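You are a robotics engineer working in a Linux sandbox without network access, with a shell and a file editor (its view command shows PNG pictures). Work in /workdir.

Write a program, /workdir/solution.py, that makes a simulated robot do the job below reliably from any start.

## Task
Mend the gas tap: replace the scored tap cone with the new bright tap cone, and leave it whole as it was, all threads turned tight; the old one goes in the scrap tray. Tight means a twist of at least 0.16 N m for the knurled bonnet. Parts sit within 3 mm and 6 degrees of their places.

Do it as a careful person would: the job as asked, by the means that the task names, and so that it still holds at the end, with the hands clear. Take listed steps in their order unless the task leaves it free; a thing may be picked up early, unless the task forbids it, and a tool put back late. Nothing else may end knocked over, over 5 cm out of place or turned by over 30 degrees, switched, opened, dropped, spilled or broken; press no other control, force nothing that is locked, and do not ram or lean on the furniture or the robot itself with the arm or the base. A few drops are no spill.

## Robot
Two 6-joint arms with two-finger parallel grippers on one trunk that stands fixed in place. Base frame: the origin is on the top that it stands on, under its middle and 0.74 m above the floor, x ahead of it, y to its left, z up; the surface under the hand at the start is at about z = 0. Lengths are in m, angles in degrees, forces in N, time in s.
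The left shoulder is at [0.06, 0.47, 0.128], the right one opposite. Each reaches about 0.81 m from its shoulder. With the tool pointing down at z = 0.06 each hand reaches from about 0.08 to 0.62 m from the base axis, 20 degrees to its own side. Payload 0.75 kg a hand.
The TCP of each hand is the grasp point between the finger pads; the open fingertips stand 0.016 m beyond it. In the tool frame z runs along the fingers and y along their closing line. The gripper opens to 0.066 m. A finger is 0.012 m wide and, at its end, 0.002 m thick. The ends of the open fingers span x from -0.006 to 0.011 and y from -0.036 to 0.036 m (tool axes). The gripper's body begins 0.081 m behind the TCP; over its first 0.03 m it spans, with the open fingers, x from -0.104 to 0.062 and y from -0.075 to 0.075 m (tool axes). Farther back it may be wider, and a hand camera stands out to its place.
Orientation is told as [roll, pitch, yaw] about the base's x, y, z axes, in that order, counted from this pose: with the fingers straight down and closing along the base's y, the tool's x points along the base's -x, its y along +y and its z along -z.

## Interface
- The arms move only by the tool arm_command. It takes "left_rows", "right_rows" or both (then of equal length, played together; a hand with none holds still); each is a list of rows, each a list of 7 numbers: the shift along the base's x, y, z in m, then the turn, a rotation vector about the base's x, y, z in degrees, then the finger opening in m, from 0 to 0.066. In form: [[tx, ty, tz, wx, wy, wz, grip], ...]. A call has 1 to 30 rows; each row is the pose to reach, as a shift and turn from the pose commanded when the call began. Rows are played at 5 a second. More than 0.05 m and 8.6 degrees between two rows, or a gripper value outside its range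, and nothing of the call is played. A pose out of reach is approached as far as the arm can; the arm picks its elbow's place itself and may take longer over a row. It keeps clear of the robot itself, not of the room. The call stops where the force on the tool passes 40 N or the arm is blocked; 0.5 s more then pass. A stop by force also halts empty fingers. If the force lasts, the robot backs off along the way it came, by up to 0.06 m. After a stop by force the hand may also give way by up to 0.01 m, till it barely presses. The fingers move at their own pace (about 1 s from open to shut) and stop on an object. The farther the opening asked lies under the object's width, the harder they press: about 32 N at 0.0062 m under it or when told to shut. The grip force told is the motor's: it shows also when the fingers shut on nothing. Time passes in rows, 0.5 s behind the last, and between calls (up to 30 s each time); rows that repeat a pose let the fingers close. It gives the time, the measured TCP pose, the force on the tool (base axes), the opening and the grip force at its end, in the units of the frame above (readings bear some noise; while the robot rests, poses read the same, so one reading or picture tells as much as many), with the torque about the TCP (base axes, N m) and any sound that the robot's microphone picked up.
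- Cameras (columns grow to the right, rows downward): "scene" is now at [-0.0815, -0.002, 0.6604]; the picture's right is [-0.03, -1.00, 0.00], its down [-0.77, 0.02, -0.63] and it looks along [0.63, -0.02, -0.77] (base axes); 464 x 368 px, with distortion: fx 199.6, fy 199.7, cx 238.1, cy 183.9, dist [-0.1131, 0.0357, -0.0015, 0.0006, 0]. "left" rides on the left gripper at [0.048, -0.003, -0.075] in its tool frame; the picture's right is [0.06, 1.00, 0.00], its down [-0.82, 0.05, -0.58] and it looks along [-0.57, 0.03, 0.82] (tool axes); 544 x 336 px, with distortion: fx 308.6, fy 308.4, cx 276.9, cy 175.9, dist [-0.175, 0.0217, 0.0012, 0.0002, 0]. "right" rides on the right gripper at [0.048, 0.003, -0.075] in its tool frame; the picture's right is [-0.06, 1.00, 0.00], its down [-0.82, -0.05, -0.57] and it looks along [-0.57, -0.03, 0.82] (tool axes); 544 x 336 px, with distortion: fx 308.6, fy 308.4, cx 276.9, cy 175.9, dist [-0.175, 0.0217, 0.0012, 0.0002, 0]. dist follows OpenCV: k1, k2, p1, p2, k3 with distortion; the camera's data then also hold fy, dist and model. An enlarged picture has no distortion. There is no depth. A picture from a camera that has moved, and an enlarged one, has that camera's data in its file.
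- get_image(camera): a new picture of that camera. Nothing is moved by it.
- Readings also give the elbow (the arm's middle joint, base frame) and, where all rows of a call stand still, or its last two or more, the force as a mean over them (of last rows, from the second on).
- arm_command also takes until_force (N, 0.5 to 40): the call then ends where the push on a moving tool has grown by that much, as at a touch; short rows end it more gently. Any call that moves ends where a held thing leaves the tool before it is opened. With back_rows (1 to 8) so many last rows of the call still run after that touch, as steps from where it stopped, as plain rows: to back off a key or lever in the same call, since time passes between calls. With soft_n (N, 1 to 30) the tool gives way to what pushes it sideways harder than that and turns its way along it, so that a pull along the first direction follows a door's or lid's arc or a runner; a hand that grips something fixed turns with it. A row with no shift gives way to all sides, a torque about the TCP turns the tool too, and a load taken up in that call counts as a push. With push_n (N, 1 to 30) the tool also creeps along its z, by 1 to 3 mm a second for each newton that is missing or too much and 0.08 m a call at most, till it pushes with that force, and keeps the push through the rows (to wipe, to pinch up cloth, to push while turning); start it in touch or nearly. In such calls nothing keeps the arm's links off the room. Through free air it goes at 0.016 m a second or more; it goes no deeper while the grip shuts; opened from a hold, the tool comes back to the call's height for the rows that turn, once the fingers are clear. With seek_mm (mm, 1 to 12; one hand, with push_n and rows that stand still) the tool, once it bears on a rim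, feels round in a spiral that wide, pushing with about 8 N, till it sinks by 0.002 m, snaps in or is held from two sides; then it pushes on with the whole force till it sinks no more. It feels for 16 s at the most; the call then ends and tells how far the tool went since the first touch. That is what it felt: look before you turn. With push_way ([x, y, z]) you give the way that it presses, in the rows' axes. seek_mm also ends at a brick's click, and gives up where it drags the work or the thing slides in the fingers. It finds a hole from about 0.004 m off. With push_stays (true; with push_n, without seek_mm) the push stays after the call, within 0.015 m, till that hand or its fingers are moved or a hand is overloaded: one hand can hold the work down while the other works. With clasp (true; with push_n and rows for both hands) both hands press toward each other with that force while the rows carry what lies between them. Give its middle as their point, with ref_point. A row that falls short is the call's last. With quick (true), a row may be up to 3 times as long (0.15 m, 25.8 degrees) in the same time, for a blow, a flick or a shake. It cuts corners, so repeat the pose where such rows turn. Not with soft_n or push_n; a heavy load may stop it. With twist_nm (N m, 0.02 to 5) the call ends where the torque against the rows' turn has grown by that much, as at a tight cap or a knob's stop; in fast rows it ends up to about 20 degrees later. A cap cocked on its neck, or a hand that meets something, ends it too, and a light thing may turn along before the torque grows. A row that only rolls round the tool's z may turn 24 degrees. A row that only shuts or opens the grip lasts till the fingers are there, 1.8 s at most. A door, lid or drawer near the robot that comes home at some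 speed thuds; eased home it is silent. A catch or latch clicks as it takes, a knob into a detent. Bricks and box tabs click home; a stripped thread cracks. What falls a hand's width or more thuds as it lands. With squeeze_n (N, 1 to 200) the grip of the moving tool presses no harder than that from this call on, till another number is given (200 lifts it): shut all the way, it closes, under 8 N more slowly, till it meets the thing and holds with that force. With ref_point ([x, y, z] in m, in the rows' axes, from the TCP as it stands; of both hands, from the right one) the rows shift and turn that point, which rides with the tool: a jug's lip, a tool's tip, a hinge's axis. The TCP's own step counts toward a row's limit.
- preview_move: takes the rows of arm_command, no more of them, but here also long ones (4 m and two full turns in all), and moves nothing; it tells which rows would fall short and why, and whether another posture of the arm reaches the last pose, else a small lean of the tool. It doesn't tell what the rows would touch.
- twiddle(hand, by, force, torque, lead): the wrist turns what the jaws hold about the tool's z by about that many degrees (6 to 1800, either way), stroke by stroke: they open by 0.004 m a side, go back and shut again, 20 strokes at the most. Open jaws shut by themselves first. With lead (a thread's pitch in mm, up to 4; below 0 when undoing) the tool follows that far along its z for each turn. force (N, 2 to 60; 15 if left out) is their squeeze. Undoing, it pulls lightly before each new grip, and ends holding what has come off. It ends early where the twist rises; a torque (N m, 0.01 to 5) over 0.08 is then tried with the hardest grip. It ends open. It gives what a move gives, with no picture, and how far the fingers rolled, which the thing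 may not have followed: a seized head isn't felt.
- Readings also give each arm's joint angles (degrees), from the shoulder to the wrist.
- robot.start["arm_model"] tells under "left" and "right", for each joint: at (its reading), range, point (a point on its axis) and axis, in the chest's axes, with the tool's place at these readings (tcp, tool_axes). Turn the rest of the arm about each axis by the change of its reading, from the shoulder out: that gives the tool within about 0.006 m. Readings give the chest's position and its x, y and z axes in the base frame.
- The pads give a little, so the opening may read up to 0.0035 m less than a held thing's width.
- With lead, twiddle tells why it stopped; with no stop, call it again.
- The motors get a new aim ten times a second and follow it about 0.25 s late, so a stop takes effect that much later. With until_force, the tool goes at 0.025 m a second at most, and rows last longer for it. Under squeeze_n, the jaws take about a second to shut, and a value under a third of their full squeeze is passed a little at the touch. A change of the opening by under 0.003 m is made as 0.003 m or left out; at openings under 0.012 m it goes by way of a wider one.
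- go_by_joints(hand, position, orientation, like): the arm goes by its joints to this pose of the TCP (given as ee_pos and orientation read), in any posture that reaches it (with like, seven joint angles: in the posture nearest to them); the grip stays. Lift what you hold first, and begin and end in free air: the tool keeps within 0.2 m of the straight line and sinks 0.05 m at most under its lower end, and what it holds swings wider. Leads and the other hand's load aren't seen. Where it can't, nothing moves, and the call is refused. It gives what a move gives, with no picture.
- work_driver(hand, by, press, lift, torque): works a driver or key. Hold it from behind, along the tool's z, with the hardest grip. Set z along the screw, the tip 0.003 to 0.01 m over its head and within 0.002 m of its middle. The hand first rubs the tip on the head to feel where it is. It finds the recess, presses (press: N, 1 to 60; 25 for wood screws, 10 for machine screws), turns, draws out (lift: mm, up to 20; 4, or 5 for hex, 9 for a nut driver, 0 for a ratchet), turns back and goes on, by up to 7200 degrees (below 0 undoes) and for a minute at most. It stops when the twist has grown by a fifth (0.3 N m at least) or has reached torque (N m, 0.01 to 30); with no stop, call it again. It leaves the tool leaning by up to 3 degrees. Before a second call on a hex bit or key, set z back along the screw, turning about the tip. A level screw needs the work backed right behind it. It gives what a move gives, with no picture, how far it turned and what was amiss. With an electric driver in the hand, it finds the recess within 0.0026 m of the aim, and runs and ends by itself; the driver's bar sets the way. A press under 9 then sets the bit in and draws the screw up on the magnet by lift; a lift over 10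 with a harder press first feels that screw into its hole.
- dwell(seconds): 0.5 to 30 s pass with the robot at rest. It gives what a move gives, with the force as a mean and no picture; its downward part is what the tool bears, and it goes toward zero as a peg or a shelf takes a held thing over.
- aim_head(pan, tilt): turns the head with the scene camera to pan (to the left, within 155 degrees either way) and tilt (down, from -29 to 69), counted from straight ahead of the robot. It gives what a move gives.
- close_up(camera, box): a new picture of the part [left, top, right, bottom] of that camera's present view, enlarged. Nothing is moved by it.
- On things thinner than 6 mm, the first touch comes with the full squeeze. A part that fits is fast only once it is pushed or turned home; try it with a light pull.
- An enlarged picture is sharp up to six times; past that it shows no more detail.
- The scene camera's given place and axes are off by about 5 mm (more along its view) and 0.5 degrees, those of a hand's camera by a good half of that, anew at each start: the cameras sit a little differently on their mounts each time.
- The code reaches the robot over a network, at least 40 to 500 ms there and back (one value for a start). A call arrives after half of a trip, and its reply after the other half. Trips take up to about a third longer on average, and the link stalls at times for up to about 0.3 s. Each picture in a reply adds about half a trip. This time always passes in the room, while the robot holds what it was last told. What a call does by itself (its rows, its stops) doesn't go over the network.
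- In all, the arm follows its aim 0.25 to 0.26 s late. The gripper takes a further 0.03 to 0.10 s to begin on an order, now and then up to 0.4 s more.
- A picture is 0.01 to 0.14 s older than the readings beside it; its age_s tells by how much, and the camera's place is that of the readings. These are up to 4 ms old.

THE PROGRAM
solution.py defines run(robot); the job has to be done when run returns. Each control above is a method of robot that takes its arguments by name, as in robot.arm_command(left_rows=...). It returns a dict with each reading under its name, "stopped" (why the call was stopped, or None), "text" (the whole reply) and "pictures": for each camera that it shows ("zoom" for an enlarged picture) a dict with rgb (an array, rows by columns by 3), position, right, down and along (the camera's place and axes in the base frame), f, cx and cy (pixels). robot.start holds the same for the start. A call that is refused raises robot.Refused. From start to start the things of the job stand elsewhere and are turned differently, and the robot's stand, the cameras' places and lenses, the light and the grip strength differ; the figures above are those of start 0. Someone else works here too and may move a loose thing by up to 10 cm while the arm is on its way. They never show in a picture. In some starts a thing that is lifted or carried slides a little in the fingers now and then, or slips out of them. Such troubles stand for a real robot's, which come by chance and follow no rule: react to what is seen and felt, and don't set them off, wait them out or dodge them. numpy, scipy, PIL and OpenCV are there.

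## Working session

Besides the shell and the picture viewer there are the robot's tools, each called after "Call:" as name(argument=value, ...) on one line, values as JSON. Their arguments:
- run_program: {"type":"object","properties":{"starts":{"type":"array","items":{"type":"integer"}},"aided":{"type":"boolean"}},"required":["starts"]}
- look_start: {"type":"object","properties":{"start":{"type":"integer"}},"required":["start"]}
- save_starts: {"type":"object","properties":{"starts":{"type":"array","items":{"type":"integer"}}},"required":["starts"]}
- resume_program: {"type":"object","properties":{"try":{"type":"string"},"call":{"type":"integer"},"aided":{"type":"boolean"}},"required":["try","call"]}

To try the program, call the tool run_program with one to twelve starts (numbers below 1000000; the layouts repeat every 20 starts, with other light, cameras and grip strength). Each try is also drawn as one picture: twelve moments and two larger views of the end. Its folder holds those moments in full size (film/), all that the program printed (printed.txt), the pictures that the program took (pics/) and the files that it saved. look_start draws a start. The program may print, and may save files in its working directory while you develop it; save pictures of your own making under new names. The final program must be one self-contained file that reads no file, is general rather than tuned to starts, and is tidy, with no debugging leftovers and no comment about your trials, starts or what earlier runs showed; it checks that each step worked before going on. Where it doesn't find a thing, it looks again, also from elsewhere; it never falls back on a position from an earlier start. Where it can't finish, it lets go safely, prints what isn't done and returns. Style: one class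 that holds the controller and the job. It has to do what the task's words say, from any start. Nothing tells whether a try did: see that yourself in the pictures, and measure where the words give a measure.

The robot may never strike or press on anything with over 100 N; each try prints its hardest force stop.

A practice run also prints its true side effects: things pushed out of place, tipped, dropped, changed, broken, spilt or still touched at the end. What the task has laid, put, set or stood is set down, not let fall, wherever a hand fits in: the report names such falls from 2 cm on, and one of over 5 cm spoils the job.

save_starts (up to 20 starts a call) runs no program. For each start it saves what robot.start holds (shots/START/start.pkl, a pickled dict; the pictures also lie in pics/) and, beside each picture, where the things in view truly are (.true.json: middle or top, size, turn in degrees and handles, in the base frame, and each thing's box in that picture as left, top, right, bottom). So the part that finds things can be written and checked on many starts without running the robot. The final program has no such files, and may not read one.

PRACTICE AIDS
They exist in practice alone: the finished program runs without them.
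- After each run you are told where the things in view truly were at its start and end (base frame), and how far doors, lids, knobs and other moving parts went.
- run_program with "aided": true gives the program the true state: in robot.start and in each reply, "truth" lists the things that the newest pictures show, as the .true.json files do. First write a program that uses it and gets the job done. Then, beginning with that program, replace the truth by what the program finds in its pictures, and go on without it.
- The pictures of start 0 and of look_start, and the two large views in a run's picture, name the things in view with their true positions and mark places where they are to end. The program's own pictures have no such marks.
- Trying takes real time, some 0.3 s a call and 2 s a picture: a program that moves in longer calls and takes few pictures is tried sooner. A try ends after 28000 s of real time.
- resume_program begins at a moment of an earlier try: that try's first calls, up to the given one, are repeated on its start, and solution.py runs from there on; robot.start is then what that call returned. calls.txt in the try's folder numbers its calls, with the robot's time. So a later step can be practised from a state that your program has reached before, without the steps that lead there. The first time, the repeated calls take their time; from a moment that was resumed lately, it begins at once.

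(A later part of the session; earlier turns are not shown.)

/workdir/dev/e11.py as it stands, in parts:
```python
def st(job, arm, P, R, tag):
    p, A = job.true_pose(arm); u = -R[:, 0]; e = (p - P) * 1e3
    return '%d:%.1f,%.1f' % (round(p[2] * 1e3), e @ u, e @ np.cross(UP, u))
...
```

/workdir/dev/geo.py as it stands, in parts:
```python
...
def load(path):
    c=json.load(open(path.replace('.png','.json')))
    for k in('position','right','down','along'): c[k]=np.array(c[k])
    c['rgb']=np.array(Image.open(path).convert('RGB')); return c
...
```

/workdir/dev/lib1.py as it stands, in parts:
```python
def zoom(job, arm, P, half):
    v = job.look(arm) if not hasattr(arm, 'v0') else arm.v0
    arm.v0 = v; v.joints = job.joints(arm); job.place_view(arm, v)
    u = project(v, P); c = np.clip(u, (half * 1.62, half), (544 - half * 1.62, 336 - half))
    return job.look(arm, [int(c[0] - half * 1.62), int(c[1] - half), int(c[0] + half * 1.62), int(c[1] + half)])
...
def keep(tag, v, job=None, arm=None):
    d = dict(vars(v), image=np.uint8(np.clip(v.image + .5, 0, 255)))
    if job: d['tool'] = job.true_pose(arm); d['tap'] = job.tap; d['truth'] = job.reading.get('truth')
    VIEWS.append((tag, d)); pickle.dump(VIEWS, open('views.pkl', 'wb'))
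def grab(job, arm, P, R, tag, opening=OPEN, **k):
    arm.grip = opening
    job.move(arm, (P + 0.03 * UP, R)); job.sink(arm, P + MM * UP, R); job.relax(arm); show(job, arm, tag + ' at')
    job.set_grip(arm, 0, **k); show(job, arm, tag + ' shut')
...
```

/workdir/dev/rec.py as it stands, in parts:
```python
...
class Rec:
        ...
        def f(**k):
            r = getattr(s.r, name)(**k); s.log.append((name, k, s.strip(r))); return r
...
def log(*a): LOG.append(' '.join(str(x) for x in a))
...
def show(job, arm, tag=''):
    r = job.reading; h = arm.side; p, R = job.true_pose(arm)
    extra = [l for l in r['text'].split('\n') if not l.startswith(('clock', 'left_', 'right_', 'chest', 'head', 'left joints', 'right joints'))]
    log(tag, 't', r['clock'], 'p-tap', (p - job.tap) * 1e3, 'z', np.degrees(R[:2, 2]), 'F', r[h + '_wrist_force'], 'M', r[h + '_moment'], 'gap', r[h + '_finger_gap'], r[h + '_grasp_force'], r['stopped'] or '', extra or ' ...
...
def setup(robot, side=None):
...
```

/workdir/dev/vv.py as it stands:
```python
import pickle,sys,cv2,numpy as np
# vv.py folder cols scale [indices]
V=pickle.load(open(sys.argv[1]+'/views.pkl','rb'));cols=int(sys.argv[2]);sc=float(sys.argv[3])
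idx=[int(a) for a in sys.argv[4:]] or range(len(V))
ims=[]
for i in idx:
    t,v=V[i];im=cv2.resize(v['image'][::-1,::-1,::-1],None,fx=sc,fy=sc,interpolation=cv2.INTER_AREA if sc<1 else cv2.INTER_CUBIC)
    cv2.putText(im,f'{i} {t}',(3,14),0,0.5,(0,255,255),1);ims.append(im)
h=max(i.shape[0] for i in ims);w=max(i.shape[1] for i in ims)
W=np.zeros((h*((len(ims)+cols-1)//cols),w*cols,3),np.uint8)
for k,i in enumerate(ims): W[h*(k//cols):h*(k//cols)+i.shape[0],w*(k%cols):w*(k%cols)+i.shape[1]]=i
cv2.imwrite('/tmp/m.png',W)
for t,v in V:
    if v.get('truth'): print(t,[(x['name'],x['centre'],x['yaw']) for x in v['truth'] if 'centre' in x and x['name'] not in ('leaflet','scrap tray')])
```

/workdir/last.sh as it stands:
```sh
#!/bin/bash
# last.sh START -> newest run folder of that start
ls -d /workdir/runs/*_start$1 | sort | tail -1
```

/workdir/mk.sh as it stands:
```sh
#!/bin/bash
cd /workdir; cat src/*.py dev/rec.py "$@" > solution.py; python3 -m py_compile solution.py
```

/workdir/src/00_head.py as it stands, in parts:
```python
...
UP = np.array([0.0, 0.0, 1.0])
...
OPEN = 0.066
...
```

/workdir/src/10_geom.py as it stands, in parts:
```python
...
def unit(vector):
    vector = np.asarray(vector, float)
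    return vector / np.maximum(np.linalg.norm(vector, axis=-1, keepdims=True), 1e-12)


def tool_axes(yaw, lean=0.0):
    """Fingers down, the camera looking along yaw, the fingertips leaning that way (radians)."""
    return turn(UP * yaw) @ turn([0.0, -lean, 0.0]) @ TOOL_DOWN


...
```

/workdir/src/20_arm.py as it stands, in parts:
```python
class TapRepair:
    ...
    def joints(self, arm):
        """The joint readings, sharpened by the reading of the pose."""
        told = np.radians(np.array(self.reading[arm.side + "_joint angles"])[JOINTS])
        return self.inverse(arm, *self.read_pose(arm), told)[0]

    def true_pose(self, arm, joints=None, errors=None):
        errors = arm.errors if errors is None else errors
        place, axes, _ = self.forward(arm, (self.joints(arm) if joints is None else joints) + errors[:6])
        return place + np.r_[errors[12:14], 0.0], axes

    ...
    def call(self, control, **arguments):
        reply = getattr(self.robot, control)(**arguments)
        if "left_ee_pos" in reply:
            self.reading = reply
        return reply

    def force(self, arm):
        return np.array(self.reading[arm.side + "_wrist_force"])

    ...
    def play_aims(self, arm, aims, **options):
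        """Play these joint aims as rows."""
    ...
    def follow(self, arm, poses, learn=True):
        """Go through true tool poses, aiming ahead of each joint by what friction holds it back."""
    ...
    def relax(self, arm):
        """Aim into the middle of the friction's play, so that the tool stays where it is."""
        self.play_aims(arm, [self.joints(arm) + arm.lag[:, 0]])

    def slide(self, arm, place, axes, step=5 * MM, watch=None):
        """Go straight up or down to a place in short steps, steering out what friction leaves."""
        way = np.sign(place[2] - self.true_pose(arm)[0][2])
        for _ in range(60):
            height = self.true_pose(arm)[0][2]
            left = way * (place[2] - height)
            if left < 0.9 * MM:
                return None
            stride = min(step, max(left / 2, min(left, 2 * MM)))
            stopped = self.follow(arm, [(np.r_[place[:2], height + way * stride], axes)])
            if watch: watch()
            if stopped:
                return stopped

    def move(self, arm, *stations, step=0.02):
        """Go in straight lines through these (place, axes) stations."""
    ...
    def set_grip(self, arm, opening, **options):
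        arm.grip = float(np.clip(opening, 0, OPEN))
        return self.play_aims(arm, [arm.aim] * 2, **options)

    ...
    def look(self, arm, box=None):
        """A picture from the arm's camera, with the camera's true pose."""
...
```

Call:
run_program(starts=[8,2,9,1], aided=true)

```text
start 8: the program ran to its end; ended at 168 s after 191 calls; force stops 0; side effects: none; picture: runs/017_start8/film.png
truly, at the start (base frame, m): bright tap cone middle [0.444, 0.187, 0.024], turned 90.0 degrees; knurled bonnet middle [0.38, 0.05, 0.079], turned -90.0 degrees; tap knob middle [0.38, 0.05, 0.127], turned -90.0 degrees; scrap tray top [0.246, -0.146, 0.006], turned -117.0 degrees; scrap tray middle [0.246, -0.146, 0.018], turned -117.0 degrees; leaflet middle [0.632, 0.149, 0.133], turned -90.0 degrees
truly, at the end (base frame, m): bright tap cone middle [0.444, 0.187, 0.024], turned 90.0 degrees; knurled bonnet middle [0.38, 0.05, 0.079], turned -90.0 degrees; tap knob middle [0.38, 0.05, 0.127], turned -91.0 degrees; scrap tray top [0.246, -0.146, 0.006], turned -117.0 degrees; scrap tray middle [0.246, -0.146, 0.018], turned -117.0 degrees; leaflet middle [0.632, 0.149, 0.133], turned -90.0 degrees

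start 2: the program ran to its end; ended at 165 s after 184 calls; force stops 0; side effects: none; picture: runs/017_start2/film.png
truly, at the start (base frame, m): bright tap cone middle [0.312, 0.092, 0.024], turned 94.0 degrees; knurled bonnet middle [0.28, -0.05, 0.079], turned -90.0 degrees; tap knob middle [0.28, -0.05, 0.127], turned -90.0 degrees; scrap tray top [0.317, -0.316, 0.006], turned -85.0 degrees; scrap tray middle [0.317, -0.316, 0.018], turned -85.0 degrees; leaflet middle [0.536, -0.022, 0.133], turned -82.0 degrees
truly, at the end (base frame, m): bright tap cone middle [0.312, 0.092, 0.024], turned 94.0 degrees; knurled bonnet middle [0.28, -0.05, 0.079], turned -90.0 degrees; tap knob middle [0.28, -0.051, 0.127], turned -95.0 degrees; scrap tray top [0.317, -0.316, 0.006], turned -85.0 degrees; scrap tray middle [0.317, -0.316, 0.018], turned -85.0 degrees; leaflet middle [0.536, -0.022, 0.133], turned -82.0 degrees

start 9: the program ran to its end; ended at 210 s after 188 calls; force stops 0; side effects: none; picture: runs/017_start9/film.png
truly, at the start (base frame, m): bright tap cone middle [0.212, 0.16, 0.024], turned 60.0 degrees; knurled bonnet middle [0.33, 0.0, 0.079], turned -90.0 degrees; tap knob middle [0.33, 0.0, 0.127], turned -90.0 degrees; scrap tray top [0.316, -0.194, 0.006], turned -97.0 degrees; scrap tray middle [0.316, -0.194, 0.018], turned -97.0 degrees; leaflet middle [0.605, 0.013, 0.133], turned -92.0 degrees
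truly, at the end (base frame, m): bright tap cone middle [0.212, 0.16, 0.024], turned 60.0 degrees; tap spindle middle [0.33, 0.001, 0.106], turned -88.0 degrees; knurled bonnet middle [0.33, 0.0, 0.079], turned -90.0 degrees; tap knob middle [0.33, 0.001, 0.127], turned -88.0 degrees; scrap tray top [0.316, -0.194, 0.006], turned -97.0 degrees; scrap tray middle [0.316, -0.194, 0.018], turned -97.0 degrees; leaflet middle [0.605, 0.013, 0.133], turned -92.0 degrees

start 1: the program ran to its end; ended at 176 s after 193 calls; force stops 0; side effects: none; picture: runs/017_start1/film.png
truly, at the start (base frame, m): bright tap cone middle [0.51, -0.07, 0.024], turned -59.0 degrees; knurled bonnet middle [0.38, -0.1, 0.079], turned -90.0 degrees; tap knob middle [0.38, -0.1, 0.127], turned -90.0 degrees; scrap tray top [0.401, -0.329, 0.006], turned -80.0 degrees; scrap tray middle [0.401, -0.329, 0.018], turned -80.0 degrees; leaflet middle [0.663, -0.11, 0.133], turned -87.0 degrees
truly, at the end (base frame, m): bright tap cone middle [0.51, -0.07, 0.024], turned -59.0 degrees; knurled bonnet middle [0.38, -0.1, 0.079], turned -90.0 degrees; tap knob middle [0.381, -0.099, 0.127], turned -88.0 degrees; scrap tray top [0.401, -0.329, 0.006], turned -80.0 degrees; scrap tray middle [0.401, -0.329, 0.018], turned -80.0 degrees; leaflet middle [0.663, -0.11, 0.133], turned -87.0 degrees
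```

```bash
cd /workdir && for s in 8 2 9 1; do tail -n +7 $(./last.sh $s)/log.txt | cut -c1-300; done
```

```text
[ 0.04  0.05 -1.37  0.97 -0.04  0.49]
178:-0.9,-0.1 169:-1.3,-0.2 165:-0.2,0.1 157:-0.2,0.5 R 157:0.5,0.7 G 158:0.2,0.8 164:2.0,0.3 169:-0.7,0.5 171:0.4,0.4 173:-0.3,0.5 176:0.2,0.3
[-0.06  0.06 -1.16  1.15 -0.94  0.52] 42.3082804409662
178:-0.2,1.1 170:-0.7,0.7 165:-0.3,0.5 161:-0.6,-0.0 160:-0.7,-0.1 155:-0.2,-0.1 R 154:1.5,-0.2 G 154:0.8,-0.2 163:1.8,0.0 168:0.2,0.0 171:0.6,-0.1 173:-0.0,0.1 175:0.5,0.1 177:0.4,-0.1
[ 0.01  0.05 -1.05  1.23 -1.27  0.61] 42.03940092097004
51:-2.2,-1.1 45:-1.7,-0.4 43:1.7,-0.2 41:3.5,0.3 41:3.3,0.6 41:2.9,0.9 41:2.9,0.8 41:2.7,0.9 41:2.4,0.9 41:2.4,0.8 41:2.2,0.8 41:2.5,0.6 41:1.4,0.4 41:1.1,0.3 41:1.1,0.1 41:1.1,0.1 41:1.1,0.1 41:1.3,-0.1 42:1.6,-0.5 41:2.1,-0.9 41:2.1,-0.9 41:2.0,-0.4 41:1.7,-0.2 40:1.4,-0.1 41:1.3,0.3 41:1.3,0.3 41
[ 0.12  0.07  0.16  1.4  -0.14  0.65] 101.5307193459247
45:-1.1,-0.3 42:1.7,-0.7 41:2.6,-0.2 41:2.3,0.3 41:1.6,0.3 41:1.5,0.3 41:1.5,0.3 41:1.4,0.3 41:1.3,0.2 41:1.2,0.2 41:1.2,0.2 41:1.0,0.1 41:1.0,0.1 41:0.9,-0.2 41:0.9,-0.3 41:0.9,-0.3 41:0.9,-0.3 41:1.3,-0.3 41:1.3,-0.3 41:1.3,-0.3 40:1.5,-0.2 40:1.5,-0.2 40:1.5,-0.2 40:1.7,0.1 40:1.4,0.2 40:1.3,0.1 
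[ 0.04  0.07 -0.86  1.45  0.38  0.65] 101.78549489127921
[ 0.1   0.05 -1.07  1.02 -0.45  0.66]
176:0.8,0.6 170:-0.9,0.4 167:-0.8,0.5 164:-0.7,0.3 158:-0.2,-0.4 R 158:0.3,-1.0 G 159:0.4,-1.1 167:2.3,-0.8 169:1.5,-1.2 173:0.6,-0.5 176:1.3,-0.1
[ 0.08  0.05 -1.08  1.   -0.13  0.64] 67.05937807412508
175:-0.1,-0.0 168:-1.8,0.1 162:-1.1,0.4 158:0.1,0.7 R 158:0.5,0.7 G 158:0.5,0.8 165:1.3,0.8 172:1.5,-0.1 175:0.1,-0.0
[-0.02  0.06 -1.28  1.01 -0.17  0.66] 67.39517037525843
49:-1.3,-0.6 44:0.1,-0.4 42:2.4,-0.3 41:3.3,-0.3 40:3.2,-0.3 40:3.1,-0.0 40:2.9,0.0 40:3.1,0.4 40:2.8,0.4 40:2.4,0.5 40:1.9,0.2 40:1.8,-0.4 40:1.7,-0.4 40:1.6,-0.6 40:1.4,-1.0 40:1.4,-0.7 40:1.1,-0.3 40:1.1,-0.2 40:1.0,-0.1 40:1.0,-0.1 40:0.8,0.8 40:1.0,0.8 40:0.9,0.9 40:1.2,-0.5 40:1.1,-0.6 41:2.2,
[ 0.28  0.07 -0.75  1.14 -0.39  0.52] 115.2265616993985
49:-1.8,0.8 43:-1.6,0.3 41:0.9,0.5 40:2.2,0.4 40:2.3,0.4 40:2.0,-0.2 40:2.0,0.1 39:1.9,0.1 41:2.6,0.5 40:3.1,0.3 40:2.9,0.3 40:2.5,0.2 39:2.1,-0.3 39:1.9,-0.4 39:1.7,-0.1 39:1.5,0.4 39:1.4,-0.0 39:1.2,-0.2 40:1.0,-0.2 39:1.4,-0.2 39:1.2,-0.4 39:1.1,-0.4 40:1.1,-0.3 40:1.2,-0.3 40:0.7,0.8 39:1.1,0.9 
[ 0.02  0.07 -0.61  1.37 -0.05  0.52] 115.17602872695736
[ 0.14  0.05 -1.48  0.93 -0.1   0.51]
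179:-0.9,-0.5 174:-0.9,-0.3 165:-1.4,-0.1 161:-0.2,-0.3 158:-0.0,-0.6 R 158:0.7,-0.7 G 158:0.7,-0.5 168:1.4,-0.2 173:0.9,0.2 175:1.4,0.8 176:0.8,0.4
[ 0.02  0.05 -1.32  1.14 -0.77  0.63] 29.432447916161514
178:1.0,0.8 168:-1.5,0.6 162:-1.5,0.3 161:0.4,-0.4 158:0.5,-0.6 R 160:1.6,-0.2 G 163:1.3,-0.4 171:2.0,-0.3 174:1.5,-0.7 176:1.0,-0.4
[-0.1   0.07 -1.33  1.18 -0.72  0.64] 30.88750940625367
48:-1.8,-0.5 44:1.1,-0.2 42:2.7,-0.2 41:2.3,-0.1 41:2.2,0.0 41:2.3,0.8 41:2.2,0.6 41:2.1,0.4 41:1.6,0.4 41:1.5,0.3 41:1.5,0.3 41:1.4,0.3 42:2.0,0.1 42:1.8,-0.1 41:2.2,-0.4 41:2.1,-0.5 41:1.6,-0.2 41:1.4,-0.1 41:1.5,0.5 41:1.3,0.7 41:0.7,0.7 41:0.9,-0.1 41:1.6,-0.3 41:1.4,-0.3 41:1.4,-0.4 41:1.0,-0.4
[-0.15  0.07 -0.61  1.31 -0.    0.59] 97.94235502940228
47:-5.0,-0.1 42:-2.9,0.1 41:0.2,0.7 40:1.6,0.6 40:2.3,0.4 39:2.5,0.2 39:2.4,0.1 40:1.7,0.1 40:1.5,0.1 40:1.5,0.0 40:1.5,0.0 40:1.5,0.0 40:1.6,-0.1 40:1.2,-0.2 40:1.3,-0.1 40:1.2,-0.1 40:1.1,-0.0 40:1.1,-0.0 40:1.0,0.0 40:0.7,0.2 40:0.6,0.2 40:0.6,0.2 40:0.6,0.1 40:0.5,-0.0 40:0.5,0.0 40:0.5,-0.1 40:
[ 0.02  0.07 -0.84  1.39 -0.75  0.51] 98.01024902435105
[ 0.07  0.05 -1.04  0.95 -0.61  0.56]
178:-0.2,0.2 171:0.1,0.1 164:-0.6,0.1 159:0.1,0.1 158:-0.2,-0.1 R 158:0.7,0.2 G 158:0.6,0.3 165:2.1,0.3 170:1.3,0.3 172:-0.1,0.2 176:-0.1,0.5
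[-0.05  0.06 -1.46  1.05 -0.33  0.58] 60.43057122578831
178:-0.2,-0.2 172:-0.7,-0.1 167:-0.4,0.2 162:-0.8,0.0 162:0.0,0.3 162:0.4,0.3 159:-0.1,0.3 157:0.4,-0.0 R 157:0.4,-0.3 G 157:0.3,-0.5 162:0.9,-0.3 167:1.1,-0.2 170:-0.1,0.9 173:-0.1,0.4 175:0.3,0.1 176:0.3,0.1
[-0.05  0.06 -1.19  1.02 -0.72  0.58] 60.13951523628687
51:-1.1,0.9 46:-0.7,0.9 43:0.7,0.3 41:2.6,-0.1 40:3.0,-0.3 40:3.0,-0.3 40:2.8,0.6 40:2.4,0.4 40:2.1,0.2 40:2.0,0.1 40:1.8,0.3 40:1.7,0.3 40:1.6,0.3 40:1.5,0.2 40:1.4,0.2 40:1.3,0.4 40:1.2,0.3 40:1.0,0.0 40:1.2,-0.6 40:1.0,-0.8 40:0.8,-0.5 40:0.8,-0.5 40:0.6,-0.5 40:0.6,-0.5 40:0.6,-0.5 40:1.1,0.2 39
[-0.16  0.07 -0.74  1.21 -0.18  0.58] 110.61997649526866
47:-2.2,-0.2 42:-0.1,0.0 40:1.8,-0.1 40:2.6,0.3 39:2.8,0.4 39:2.6,0.4 39:2.4,0.3 39:2.1,-0.3 39:1.9,-0.2 39:1.8,-0.3 39:1.7,-0.1 39:1.6,-0.0 39:1.4,0.2 39:1.3,0.2 39:1.2,0.2 39:1.1,0.6 39:0.8,0.8 39:0.6,0.3 40:0.7,-0.1 40:0.6,-0.2 40:0.6,-0.0 40:0.5,0.0 39:0.7,0.0 39:0.7,0.0 39:0.7,0.0 39:0.8,0.0 39
[-0.1   0.07 -0.52  1.34 -0.12  0.56] 110.30596360141115
```

```bash
cd /workdir && python3 - <<'E'
s=open('dev/lib1.py').read()
a=s.index('def grab')
s=s[:a]+'''def st(job, arm, P):
    p, A = job.true_pose(arm); u = unit((p - arm.points[1]) * [1, 1, 0]); e = (p - P) * 1e3
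    return '%d:%.1f,%.1f(%.0f)' % (round(p[2] * 1e3), e @ u, e @ np.cross(UP, u), job.force(arm)[2])
def slide(job, arm, P, R, tag, **k):
    out = []
    r = job.slide(arm, P, R, watch=lambda: out.append(st(job, arm, P)), **k); log(tag, ' '.join(out), r or '')
def grab(job, arm, P, R, tag, opening=OPEN, above=0.03, **k):
    arm.grip = opening
    job.move(arm, (P + above * UP, R)); slide(job, arm, P, R, tag + ' in'); job.relax(arm)
    job.set_grip(arm, 0, **k); show(job, arm, tag + ' shut')
def push(job, arm, n, rows=8, **k):
    return job.play_aims(arm, [arm.aim] * rows, push_n=n, **k)
def rise(job, arm, dz, tag, **k):
    p, R = job.true_pose(arm); slide(job, arm, p + dz * UP, R, tag + ' up', **k)
def put(job, arm, P, R, tag, opening=OPEN):
    p, _ = job.true_pose(arm)
    job.move(arm, (np.r_[P[:2], p[2]], R), (P + 0.03 * UP, R)); slide(job, arm, P + 0.004 * UP, R, tag + ' down')
    push(job, arm, 2); show(job, arm, tag + ' down'); job.relax(arm)
    job.set_grip(arm, opening); show(job, arm, tag + ' open')
    job.move(arm, (job.true_pose(arm)[0] + 0.06 * UP, R))
def roll(job, arm, deg, step=20, **k):
    n = math.ceil(abs(deg) / step)
    return job.play_aims(arm, [arm.aim + np.r_[np.zeros(5), math.radians(deg) * i / n] for i in range(1, n + 1)], **k)
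def tr(job, arm):
    r = job.call('get_image', camera=arm.side)
    log('   j', job.reading[arm.side + '_joint angles'][-1], [(x['name'], ((np.array(x['centre']) - job.tap) * 1e3).round().tolist(), x['yaw'], x['tilt']) for x in r['truth'] if 'centre' in x and x['name'] not in ('leaflet', 'scrap tray') and np.linalg.norm(np.array(x['centre'])[:2] - job.tap[:2]) < 0.06])
'''
open('dev/lib1.py','w').write(s)
s=open('src/20_arm.py').read()
s=s.replace("            if stopped:\n                return stopped\n\n","            if stopped or way * self.force(arm)[2] < -14:\n                return stopped or 'blocked'\n\n")
open('src/20_arm.py','w').write(s)
E
cat > dev/e12.py <<'E'
def experiment(robot):
    job, arm, yaw = setup(robot); R = tool_axes(yaw); T = job.tap; u = np.array([math.cos(yaw), math.sin(yaw), 0])
    grab(job, arm, T + 0.137 * UP + 0.002 * u, R, 'knob')
    rise(job, arm, 0.03, 'knob')
    put(job, arm, np.array([0.17, 0.12, 0.020]), R, 'knob')
    R1 = tool_axes(yaw - 2.8); u1 = -R1[:, 0]
    job.move(arm, (np.array([0.17, 0.12, 0.2]), R), (T + 0.17 * UP, R1))
    grab(job, arm, T + 0.09 * UP + 0.002 * u1, R1, 'bonnet'); tr(job, arm)
    for i in range(4):
        roll(job, arm, 80); show(job, arm, 'roll')
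    tr(job, arm)
    job.set_grip(arm, 0.052); show(job, arm, 'open')
    roll(job, arm, -160); roll(job, arm, -160); show(job, arm, 'back')
    job.set_grip(arm, 0); show(job, arm, 'shut')
    for i in range(4):
        roll(job, arm, 40); show(job, arm, 'roll'); tr(job, arm)
    rise(job, arm, 0.078, 'bonnet'); tr(job, arm)
    keep('bonnet held', job.look(arm), job, arm)
    put(job, arm, np.array([0.15, 0.03, 0.030]), R, 'bonnet')
    job.move(arm, (np.array([0.15, 0.03, 0.2]), R))
    for back, z in ((0.04, 0.14), (0.06, 0.11), (0.01, 0.16)):
        job.move(arm, (T + z * UP - back * u, R))
        keep('spindle', zoom(job, arm, T + 0.09 * UP, 90), job, arm)
E
./mk.sh dev/lib1.py dev/e12.py
```

```text
(no output)
```

Call:
run_program(starts=[8], aided=true)

```text
start 8: the program ran to its end; ended at 88 s after 78 calls; force stops 0; side effects: none; picture: runs/018_start8/film.png
truly, at the start (base frame, m): bright tap cone middle [0.444, 0.187, 0.024], turned 90.0 degrees; knurled bonnet middle [0.38, 0.05, 0.079], turned -90.0 degrees; tap knob middle [0.38, 0.05, 0.127], turned -90.0 degrees; scrap tray top [0.246, -0.146, 0.006], turned -117.0 degrees; scrap tray middle [0.246, -0.146, 0.018], turned -117.0 degrees; leaflet middle [0.632, 0.149, 0.133], turned -90.0 degrees
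truly, at the end (base frame, m): bright tap cone middle [0.444, 0.187, 0.024], turned 90.0 degrees; tap spindle middle [0.38, 0.05, 0.106], turned -90.0 degrees; knurled bonnet middle [0.38, 0.05, 0.082], turned 105.0 degrees; tap knob middle [0.17, 0.119, 0.011], turned -90.0 degrees; scrap tray top [0.246, -0.146, 0.006], turned -117.0 degrees; scrap tray middle [0.246, -0.146, 0.018], turned -117.0 degrees; leaflet middle [0.632, 0.149, 0.133], turned -90.0 degrees
and", **{arm.side + "_rows": rows}, **options)["stopped"]
              ~~~~~~~~~^^^^^^^^^^^^^^^^^^^^^^^^^^^^^^^^^^^^^^^^^^^^^^^^^^^^^^^^
  File "solution.py", line 303, in call
    reply = getattr(self.robot, control)(**arguments)
  File "solution.py", line 528, in f
    r = getattr(s.r, name)(**k); s.log.append((name, k, s.strip(r))); return r
           ~~~~~~~~~~~~^^
Refused: row 1 steps farther than a row can; nothing moved
```

```bash
cd /workdir && tail -n +7 $(./last.sh 8)/log.txt | cut -c1-400; python3 dev/vv.py $(./last.sh 8) 2 1 | tail -1
```

```text
knob in 155:-0.9,-0.6(3) 147:-0.2,-0.2(3) 142:0.2,-0.1(2) 139:0.1,-0.1(3) 137:-0.2,0.3(2) 
knob shut t 29.7 p-tap [  2.76  -2.52 136.89] z [ 0.34 -0.23] F [3.6, -6.8, 3.9] M [0.21, 0.12, -0.01] gap 0.0349 25.3  
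knob up 142:1.3,0.2(-4) 150:1.4,0.3(-4) 157:0.4,-0.0(-3) 163:-0.0,-0.1(-4) 165:0.4,-0.0(-5) 167:-0.2,0.3(-5) 
knob down 48:-0.8,0.7(4) 43:-0.2,0.5(2) 38:-0.1,-0.1(3) 33:-0.1,-0.8(4) 28:-0.0,-0.2(3) 26:0.0,0.4(2) 25:0.5,0.5(1) 
knob down t 46.9 p-tap [-208.87   66.32   20.66] z [ 0.39 -0.61] F [-0.1, 0.2, 6.5] M [0.06, -0.03, 0.03] gap 0.0349 25.1  
knob open t 49.0 p-tap [-209.16   66.03   21.05] z [ 0.45 -0.69] F [0.6, 2.5, -2.2] M [-0.1, 0.01, 0.03] gap 0.0659 0.1  
bonnet in 110:-0.3,0.2(1) 108:0.7,0.3(1) 100:-1.4,-0.2(2) 95:-0.1,-0.3(3) 93:-0.3,-0.2(4) 91:0.5,-0.3(3) 
bonnet shut t 67.0 p-tap [-0.06  0.03 93.09] z [ 0.19 -0.34] F [-1.6, 2.5, 0.2] M [0.1, -0.03, 0.02] gap 0.0393 24.8  
   j -161.8 [('tap spindle', [0.0, 0.0, 106.0], -90.0, 0), ('knurled bonnet', [0.0, 0.0, 79.0], -90.0, 0)]
roll t 68.4 p-tap [ 0.11  1.93 93.19] z [ 0.16 -0.01] F [4.1, -3.9, 8.6] M [0.29, 0.32, -0.04] gap 0.0394 25.0  
roll t 69.9 p-tap [-1.89  2.01 93.23] z [-0.19 -0.01] F [-5.6, 5.8, -0.1] M [-0.02, -0.11, -0.08] gap 0.0394 25.2  
roll t 71.4 p-tap [-2.57  0.11 93.62] z [-0.14 -0.41] F [-0.3, -1.3, 2.5] M [-0.05, 0.15, -0.03] gap 0.0394 24.9  
roll t 72.7 p-tap [-0.85 -0.86 93.87] z [ 0.35 -0.59] F [3.2, -3.3, 1.2] M [0.2, 0.0, -0.06] gap 0.0394 25.4  
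   j 157.4 [('tap spindle', [0.0, 0.0, 106.0], -90.0, 0), ('knurled bonnet', [0.0, 0.0, 81.0], -132.0, 0)]
open t 74.0 p-tap [-0.56 -0.56 93.86] z [ 0.46 -0.54] F [0.6, -0.3, -0.7] M [-0.15, -0.05, 0.01] gap 0.0524 0.1  
back t 78.7 p-tap [-0.05 -0.95 94.05] z [ 0.55 -0.69] F [5.1, -6.5, 1.7] M [0.13, 0.07, 0.0] gap 0.0524 0.1  
shut t 80.0 p-tap [ 0.54 -0.16 93.76] z [ 0.49 -0.43] F [-4.8, 6.2, -1.7] M [-0.27, -0.23, 0.01] gap 0.0384 24.9  
roll t 81.0 p-tap [ 1.02  1.14 93.97] z [ 0.37 -0.29] F [-1.0, 3.5, 1.2] M [-0.1, -0.16, -0.04] gap 0.0384 25.1  
   j -122.8 [('tap spindle', [0.0, 0.0, 106.0], -90.0, 0), ('knurled bonnet', [0.0, 0.0, 81.0], -94.0, 0)]
roll t 82.0 p-tap [ 0.41  2.33 94.09] z [ 0.16 -0.02] F [-0.8, 2.1, 4.5] M [-0.17, -0.16, -0.09] gap 0.0383 24.4  
   j -82.7 [('tap spindle', [0.0, 0.0, 106.0], -90.0, 0), ('knurled bonnet', [0.0, 0.0, 81.0], -54.0, 0)]
roll t 83.3 p-tap [-1.2   2.82 94.21] z [-0.05  0.15] F [-1.7, 3.5, 6.3] M [0.09, 0.1, -0.08] gap 0.0382 24.4  
   j -42.1 [('tap spindle', [0.0, 0.0, 106.0], -90.0, 0), ('knurled bonnet', [0.0, 0.0, 81.0], -15.0, 0)]
roll t 84.3 p-tap [-2.19  2.01 94.23] z [-0.16  0.12] F [-1.3, 0.4, 6.5] M [0.24, 0.07, -0.01] gap 0.0382 24.5  
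   j -2.5 [('tap spindle', [0.0, 0.0, 106.0], -90.0, 0), ('knurled bonnet', [0.0, 0.0, 81.0], 24.0, 0)]
bonnet up 95:-0.2,-0.2(-15) blocked
   j -1.8 [('tap spindle', [0.0, 0.0, 106.0], -90.0, 0), ('knurled bonnet', [0.0, 0.0, 81.0], 23.0, 0)]
Traceback (most recent call last):
  File "solution.py", line 541, in run
    try: experiment(rec)
         ~~~~~~~~~~^^^^^
  File "solution.py", line 615, in experiment
    put(job, arm, np.array([0.15, 0.03, 0.030]), R, 'bonnet')
    ~~~^^^^^^^^^^^^^^^^^^^^^^^^^^^^^^^^^^^^^^^^^^^^^^^^^^^^^^
  File "solution.py", line 587, in put
    job.move(arm, (np.r_[P[:2], p[2]], R), (P + 0.03 * UP, R)); slide(job, arm, P + 0.004 * UP, R, tag + ' down')
                                                                ~~~~~^^^^^^^^^^^^^^^^^^^^^^^^^^^^^^^^^^^^^^^^^^^^
  File "solution.py", line 576, in slide
    r = job.slide(arm, P, R, watch=lambda: out.append(st(job, arm, P)), **k); log(tag, ' '.join(out), r or '')
  File "solution.py", line 374, in slide
    stopped = self.follow(arm, [(np.r_[place[:2], height + way * stride], axes)])
  File "solution.py", line 345, in follow
    stopped = self.play_aims(arm, aims)
  File "solution.py", line 327, in play_aims
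    stopped = self.call("arm_command", **{arm.side + "_rows": rows}, **options)["stopped"]
              ~~~~~~~~~^^^^^^^^^^^^^^^^^^^^^^^^^^^^^^^^^^^^^^^^^^^^^^^^^^^^^^^^
  File "solution.py", line 303, in call
    reply = getattr(self.robot, control)(**arguments)
  File "solution.py", line 528, in f
    r = getattr(s.r, name)(**k); s.log.append((name, k, s.strip(r))); return r
Refused: row 1 steps farther than a row can; nothing moved

bonnet held [('bright tap cone', [0.444, 0.187, 0.024], 90.0), ('tap spindle', [0.38, 0.05, 0.106], -90.0), ('knurled bonnet', [0.38, 0.05, 0.081], 23.0), ('tap knob', [0.17, 0.119, 0.011], -90.0)]
```

View /tmp/m.png

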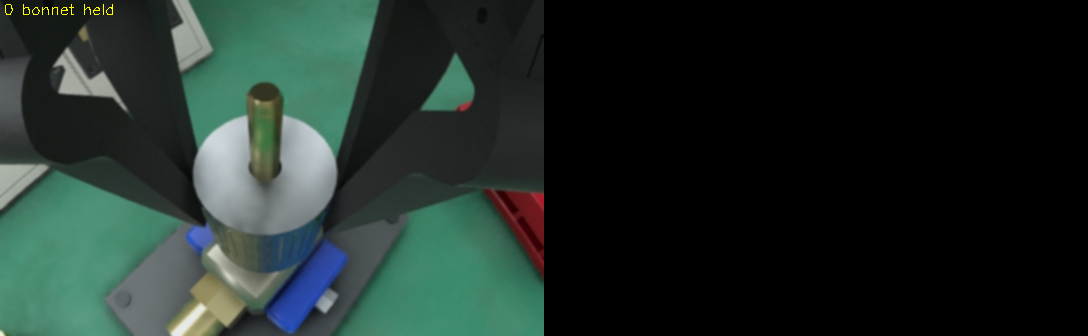

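```bash
cd /workdir && cat > dev/e12.py <<'E'
def strip_top(robot):
    job, arm, yaw = setup(robot); R = tool_axes(yaw); T = job.tap; u = np.array([math.cos(yaw), math.sin(yaw), 0])
    grab(job, arm, T + 0.137 * UP + 0.002 * u, R, 'knob')
    rise(job, arm, 0.03, 'knob')
    put(job, arm, np.array([0.17, 0.12, 0.020]), R, 'knob')
    job.move(arm, (np.array([0.17, 0.12, 0.2]), R), (T + 0.17 * UP, R)); roll(job, arm, -160)
    R1 = tool_axes(yaw - 2.8)
    grab(job, arm, T + 0.09 * UP, R1, 'bonnet', above=0.06); tr(job, arm)
    for k in range(7):
        for half in range(2):
            roll(job, arm, 160); show(job, arm, 'roll'); tr(job, arm)
            if k == 0: continue
            p, A = job.true_pose(arm)
            job.follow(arm, [(p + 0.002 * UP, A)], learn=False); job.follow(arm, [(p + 0.005 * UP, A)], learn=False); show(job, arm, 'try')
            if job.true_pose(arm)[0][2] - p[2] > 0.003: break
            job.relax(arm)
        else:
            job.set_grip(arm, 0.052)
            roll(job, arm, -160); roll(job, arm, -160); show(job, arm, 'back')
            job.set_grip(arm, 0)
            continue
        break
    p, A = job.true_pose(arm)
    slide(job, arm, np.r_[T[:2], p[2] + 0.07], A, 'bonnet up'); tr(job, arm)
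    keep('bonnet held', job.look(arm), job, arm)
    job.move(arm, (T - 0.06 * u + 0.17 * UP, A)); roll(job, arm, -np.degrees(job.joints(arm)[5]))
    put(job, arm, np.array([0.15, 0.03, 0.032]), R, 'bonnet')
    job.move(arm, (np.array([0.15, 0.03, 0.2]), R))
    return job, arm, yaw, R, T, u
E
cat > dev/e13.py <<'E'
def experiment(robot):
    job, arm, yaw, R, T, u = strip_top(robot)
    for back, z in ((0.04, 0.14), (0.05, 0.11), (0.01, 0.16)):
        job.move(arm, (T + z * UP - back * u, R))
        keep('spindle', zoom(job, arm, T + 0.09 * UP, 90), job, arm)
E
./mk.sh dev/lib1.py dev/e12.py dev/e13.py
```

```text
(no output)
```

Call:
run_program(starts=[8], aided=true)

```text
start 8: the program ran to its end; ended at 152 s after 140 calls; force stops 0; side effects: none; picture: runs/019_start8/film.png
truly, at the start (base frame, m): bright tap cone middle [0.444, 0.187, 0.024], turned 90.0 degrees; knurled bonnet middle [0.38, 0.05, 0.079], turned -90.0 degrees; tap knob middle [0.38, 0.05, 0.127], turned -90.0 degrees; scrap tray top [0.246, -0.146, 0.006], turned -117.0 degrees; scrap tray middle [0.246, -0.146, 0.018], turned -117.0 degrees; leaflet middle [0.632, 0.149, 0.133], turned -90.0 degrees
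truly, at the end (base frame, m): bright tap cone middle [0.444, 0.187, 0.024], turned 90.0 degrees; tap spring middle [0.38, 0.05, 0.077], turned -90.0 degrees; tap spindle middle [0.38, 0.05, 0.106], turned -90.0 degrees; knurled bonnet middle [0.152, 0.029, 0.019], turned -50.0 degrees; tap knob middle [0.167, 0.124, 0.011], turned -90.0 degrees; scored tap cone middle [0.38, 0.05, 0.068], turned -90.0 degrees; scrap tray top [0.246, -0.146, 0.006], turned -117.0 degrees; leaflet middle [0.632, 0.149, 0.133], turned -90.0 degrees; scrap tray middle [0.246, -0.146, 0.018], turned -117.0 degrees
```

```bash
cd /workdir && tail -n +13 $(./last.sh 8)/log.txt | cut -c1-400; python3 dev/vv.py $(./last.sh 8) 2 1 | tail -1
```

```text
bonnet in 135:-0.5,-0.1(1) 129:0.1,-0.2(2) 123:-0.7,-0.2(1) 117:-0.5,-0.1(-1) 113:0.4,0.5(3) 108:-0.0,0.3(1) 105:1.2,0.7(3) 101:0.6,0.8(2) 96:-0.7,0.5(4) 94:-0.1,0.5(3) 92:-0.1,0.3(2) 84:-1.3,0.1(2) 
bonnet shut t 68.7 p-tap [-0.41  0.6  83.99] z [ 0.06 -0.08] F [1.7, -2.2, 1.1] M [-0.08, -0.13, 0.04] gap 0.0393 24.6  
   j -161.7 [('tap spindle', [0.0, 1.0, 106.0], -90.0, 0), ('knurled bonnet', [0.0, 0.0, 79.0], -90.0, 0)]
roll t 70.9 p-tap [-0.92  1.1  84.2 ] z [0.01 0.03] F [1.8, -0.8, 0.5] M [-0.14, 0.12, -0.06] gap 0.0393 25.0  
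   j -2.8 [('tap spindle', [0.0, 1.0, 106.0], -90.0, 0), ('knurled bonnet', [0.0, 0.0, 80.0], 69.0, 0)]
roll t 73.2 p-tap [-0.61  0.5  84.98] z [ 0.1  -0.16] F [6.0, -6.7, 3.8] M [0.06, 0.19, -0.05] gap 0.0393 25.1  
   j 157.4 [('tap spindle', [0.0, 1.0, 106.0], -90.0, 0), ('knurled bonnet', [0.0, 0.0, 81.0], -131.0, 0)]
back t 78.9 p-tap [-1.3   0.2  84.48] z [ 0.04 -0.28] F [0.5, -1.7, -0.2] M [-0.04, 0.01, 0.01] gap 0.0522 0.1  
roll t 82.8 p-tap [-0.51  0.71 85.18] z [ 0.18 -0.22] F [6.1, -7.8, 5.0] M [0.15, 0.22, -0.01] gap 0.039 25.4  
   j -2.7 [('tap spindle', [0.0, 1.0, 106.0], -90.0, 0), ('knurled bonnet', [0.0, 0.0, 81.0], 29.0, 0)]
try t 84.3 p-tap [-0.51  0.8  85.48] z [ 0.18 -0.22] F [-3.5, 5.8, -18.0] M [-0.23, -0.15, 0.04] gap 0.039 25.2  
roll t 87.3 p-tap [-0.61  0.81 86.05] z [ 0.33 -0.34] F [-4.0, 5.0, -5.0] M [-0.11, -0.21, -0.04] gap 0.0388 24.0  
   j 156.3 [('tap spindle', [0.0, 1.0, 106.0], -90.0, 0), ('knurled bonnet', [0.0, 0.0, 82.0], -173.0, 0)]
try t 88.9 p-tap [-0.42  0.9  87.46] z [ 0.24 -0.37] F [-2.9, 5.4, -15.5] M [-0.12, -0.22, 0.04] gap 0.0386 24.0  
back t 95.2 p-tap [-0.91  0.61 88.54] z [ 0.4  -0.51] F [-2.6, 3.0, -3.2] M [-0.13, -0.11, 0.0] gap 0.0524 0.1  
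roll t 98.7 p-tap [-0.62  1.21 89.35] z [ 0.41 -0.49] F [1.7, -3.1, 3.9] M [0.32, -0.01, 0.0] gap 0.0387 24.8  
   j -4.8 [('tap spindle', [0.0, 1.0, 106.0], -90.0, 0), ('knurled bonnet', [0.0, 0.0, 83.0], -17.0, 0)]
try t 100.3 p-tap [-0.72  1.21 89.94] z [ 0.42 -0.48] F [-3.2, 5.3, -15.5] M [-0.24, -0.09, -0.04] gap 0.0386 24.4  
roll t 103.2 p-tap [-0.72  0.61 90.64] z [ 0.43 -0.49] F [1.9, -0.9, -2.3] M [0.16, -0.13, -0.02] gap 0.0384 23.8  
   j 154.3 [('tap spindle', [0.0, 1.0, 106.0], -90.0, 0), ('knurled bonnet', [0.0, 0.0, 83.0], 144.0, 0)]
try t 104.8 p-tap [-0.72  0.8  91.25] z [ 0.34 -0.5 ] F [-3.3, 4.8, -16.4] M [-0.2, 0.01, 0.05] gap 0.0383 23.6  
back t 111.0 p-tap [-0.7  -0.48 92.02] z [ 0.55 -0.83] F [5.1, -5.9, 0.6] M [0.09, -0.03, -0.01] gap 0.0522 0.0  
roll t 114.3 p-tap [-0.83  1.31 92.24] z [ 0.45 -0.63] F [1.0, -1.2, 4.0] M [0.05, 0.0, -0.02] gap 0.0394 25.4  
   j -6.2 [('tap spindle', [0.0, 0.0, 106.0], -90.0, 0), ('knurled bonnet', [0.0, 0.0, 84.0], -55.0, 0)]
try t 115.9 p-tap [ 0.09 -0.28 96.61] z [ 0.71 -1.05] F [2.7, -2.3, -4.8] M [-0.15, 0.03, 0.03] gap 0.0393 25.5  
bonnet up 100:0.4,-0.1(-6) 104:0.5,-0.5(-6) 109:0.4,-0.2(-6) 115:-0.2,0.1(-6) 121:0.7,-0.1(-5) 128:0.9,0.1(-6) 132:0.0,0.0(-2) 136:-0.0,0.2(-6) 139:-0.7,0.6(-4) 144:-0.4,0.5(-5) 148:-0.6,0.6(-6) 156:0.0,0.4(-5) 162:0.7,-0.1(-5) 165:1.5,-1.2(-5) 166:0.4,-1.1(-5) 
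   j -6.0 [('tap spindle', [0.0, 0.0, 106.0], -90.0, 0), ('knurled bonnet', [1.0, -3.0, 158.0], -55.0, 1), ('scored tap cone', [0.0, 0.0, 68.0], -90.0, 0)]
bonnet down 57:-1.6,0.4(1) 52:-1.0,0.4(1) 47:-0.5,0.0(2) 42:0.1,-0.5(2) 39:0.4,-0.4(2) 36:-0.1,-0.2(1) 
bonnet down t 141.3 p-tap [-229.55  -20.34   27.93] z [0.17 0.03] F [-0.9, 0.7, 5.3] M [-0.08, -0.04, -0.04] gap 0.0394 25.0  
bonnet open t 143.5 p-tap [-229.34  -20.94   28.01] z [ 0.21 -0.19] F [0.6, -2.3, -0.4] M [0.14, 0.03, 0.01] gap 0.066 0.0  
spindle [('bright tap cone', [0.444, 0.187, 0.024], 90.0), ('tap spring', [0.38, 0.05, 0.077], -90.0), ('tap spindle', [0.38, 0.05, 0.106], -90.0), ('knurled bonnet', [0.152, 0.029, 0.019], -50.0), ('tap knob', [0.167, 0.124, 0.011], -90.0), ('scored tap cone', [0.38, 0.05, 0.068], -90.0)]
```

View /tmp/m.png

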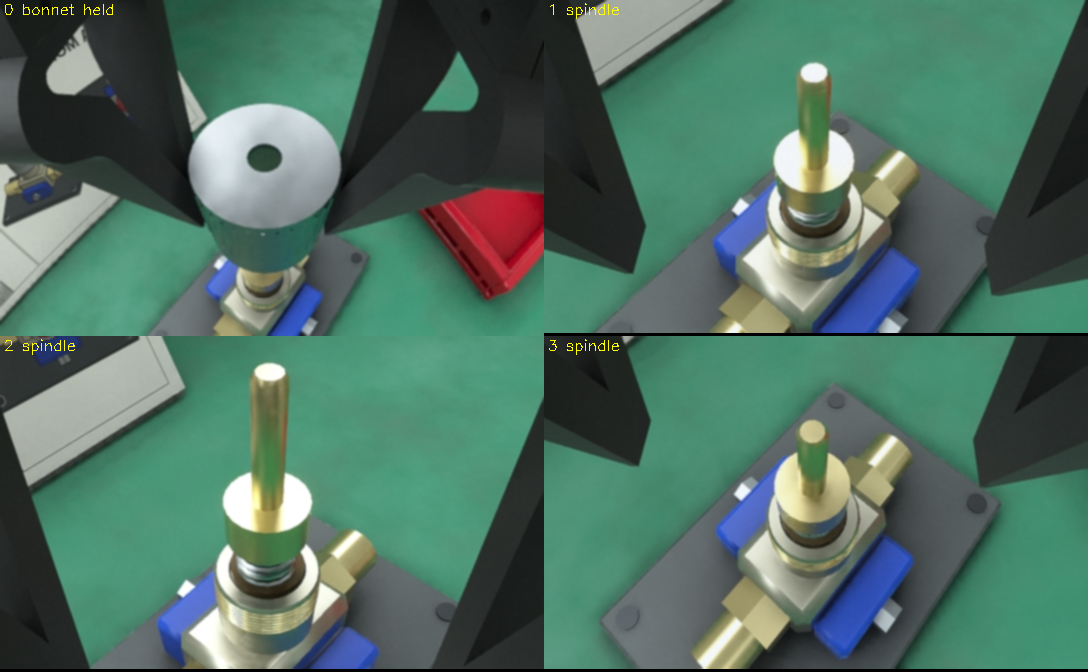

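```bash
cd /workdir && python3 - <<'E'
import pickle,glob
V=pickle.load(open(sorted(glob.glob('runs/*_start8'))[-1]+'/views.pkl','rb'))
for x in V[-1][1]['truth']: print({k:v for k,v in x.items() if k!='box'})
E
cat > dev/e13.py <<'E'
def views(job, arm, Q, R, h, tag, spots=((0.045, 0.02), (0.01, 0.06))):
    u = -R[:, 0]
    for back, z in spots:
        job.move(arm, (Q + (h + z) * UP - back * u, R))
        keep(tag, zoom(job, arm, Q + (h - 0.015) * UP, 80), job, arm)
def strip_rest(job, arm, R, T, u):
    job.move(arm, (T + 0.16 * UP - 0.03 * u, R))
    grab(job, arm, T + 0.120 * UP + 0.002 * u, R, 'spindle', 0.03)
    rise(job, arm, 0.025, 'spindle'); keep('spindle held', zoom(job, arm, job.true_pose(arm)[0] - 0.015 * UP, 80), job, arm)
    put(job, arm, np.array([0.24, 0.15, 0.037]), R, 'spindle', 0.04)
    arm.grip = OPEN
    job.move(arm, (np.array([0.24, 0.15, 0.16]), R))
    views(job, arm, T, R, 0.09, 'spring')
    job.move(arm, (T + 0.13 * UP, R))
    grab(job, arm, T + 0.089 * UP + 0.002 * u, R, 'spring', 0.03, squeeze_n=8)
    rise(job, arm, 0.03, 'spring'); keep('spring held', zoom(job, arm, job.true_pose(arm)[0] - 0.015 * UP, 80), job, arm); tr(job, arm)
    put(job, arm, np.array([0.2, 0.22, 0.019]), R, 'spring', 0.04)
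    arm.grip = OPEN
    job.move(arm, (np.array([0.2, 0.22, 0.16]), R))
    views(job, arm, T, R, 0.09, 'cone')
    job.move(arm, (T + 0.13 * UP, R))
    grab(job, arm, T + 0.093 * UP + 0.002 * u, R, 'cone', 0.03, squeeze_n=200)
    rise(job, arm, 0.04, 'cone'); keep('cone held', zoom(job, arm, job.true_pose(arm)[0] - 0.025 * UP, 80), job, arm); tr(job, arm)
    put(job, arm, np.array([0.25, 0.3, 0.049]), R, 'cone', 0.04)
    arm.grip = OPEN
    job.move(arm, (np.array([0.25, 0.3, 0.16]), R))
    views(job, arm, T, R, 0.07, 'seat')
def experiment(robot):
    job, arm, yaw, R, T, u = strip_top(robot)
    strip_rest(job, arm, R, T, u)
    for n, h in (('tap spindle', .046), ('tap spring', .02), ('scored tap cone', .048), ('bright tap cone', .048), ('knurled bonnet', .04), ('tap knob', .022)):
        Q = {'tap spindle': (.24, .15), 'tap spring': (.2, .22), 'scored tap cone': (.25, .3), 'bright tap cone': (.444, .187), 'knurled bonnet': (.152, .029), 'tap knob': (.167, .124)}[n]
        Q = np.r_[Q, 0]; d = Q - arm.points[1]; R2 = tool_axes(math.atan2(d[1], d[0]))
        job.move(arm, (job.true_pose(arm)[0] * [1, 1, 0] + 0.17 * UP, job.true_pose(arm)[1]), (Q + 0.17 * UP + 0.03 * R2[:, 0], R2))
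        views(job, arm, Q, R2, h, n, ((0.03, 0.075 - h),))
E
./mk.sh dev/lib1.py dev/e12.py dev/e13.py
```

```text
{'name': 'bright tap cone', 'centre': [0.444, 0.187, 0.024], 'size': [0.022, 0.022, 0.048], 'yaw': 90.0, 'tilt': 0, 'foot_top_z': [0.0, 0.048]}
{'name': 'tap spring', 'centre': [0.38, 0.05, 0.077], 'size': [0.018, 0.018, 0.013], 'yaw': -90.0, 'tilt': 0, 'foot_top_z': [0.07, 0.083]}
{'name': 'tap spindle', 'centre': [0.38, 0.05, 0.106], 'size': [0.022, 0.022, 0.046], 'yaw': -90.0, 'tilt': 0, 'foot_top_z': [0.083, 0.129]}
{'name': 'knurled bonnet', 'centre': [0.152, 0.029, 0.019], 'size': [0.04, 0.04, 0.039], 'yaw': -50.0, 'tilt': 0, 'foot_top_z': [0.0, 0.039]}
{'name': 'tap knob', 'centre': [0.167, 0.124, 0.011], 'size': [0.036, 0.036, 0.022], 'yaw': -90.0, 'tilt': 0, 'foot_top_z': [0.0, 0.022]}
{'name': 'scored tap cone', 'centre': [0.38, 0.05, 0.068], 'size': [0.022, 0.022, 0.048], 'yaw': -90.0, 'tilt': 0, 'foot_top_z': [0.044, 0.092]}
{'name': 'scrap tray', 'top': [0.246, -0.146, 0.006], 'size': [0.132, 0.102], 'yaw': -117.0}
{'name': 'leaflet', 'centre': [0.632, 0.149, 0.133], 'size': [0.42, 0.193, 0.265], 'yaw': -90.0, 'tilt': 0, 'foot_top_z': [0.0, 0.265]}
{'name': 'scrap tray', 'centre': [0.246, -0.146, 0.018], 'size': [0.16, 0.13, 0.035], 'yaw': -117.0, 'tilt': 0, 'foot_top_z': [0.0, 0.035]}
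```

```bash
cd /workdir && sed -i 's/T + 0.089 \* UP/T + 0.088 * UP/; s/\[0.2, 0.22, 0.019\]/[0.2, 0.22, 0.018]/' dev/e13.py && ./mk.sh dev/lib1.py dev/e12.py dev/e13.py
```

```text
(no output)
```

Call:
run_program(starts=[8], aided=true)

```text
start 8: the program ran to its end; ended at 300 s after 279 calls; force stops 0; side effects: none; picture: runs/020_start8/film.png
truly, at the start (base frame, m): bright tap cone middle [0.444, 0.187, 0.024], turned 90.0 degrees; knurled bonnet middle [0.38, 0.05, 0.079], turned -90.0 degrees; tap knob middle [0.38, 0.05, 0.127], turned -90.0 degrees; scrap tray top [0.246, -0.146, 0.006], turned -117.0 degrees; scrap tray middle [0.246, -0.146, 0.018], turned -117.0 degrees; leaflet middle [0.632, 0.149, 0.133], turned -90.0 degrees
truly, at the end (base frame, m): bright tap cone middle [0.444, 0.187, 0.024], turned 90.0 degrees; tap spindle middle [0.24, 0.153, 0.023], turned -91.0 degrees; knurled bonnet middle [0.15, 0.033, 0.019], turned -44.0 degrees; tap knob middle [0.169, 0.125, 0.011], turned -90.0 degrees; scored tap cone middle [0.251, 0.301, 0.024], turned -88.0 degrees; scrap tray top [0.246, -0.146, 0.006], turned -117.0 degrees; scrap tray middle [0.246, -0.146, 0.018], turned -117.0 degrees
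```

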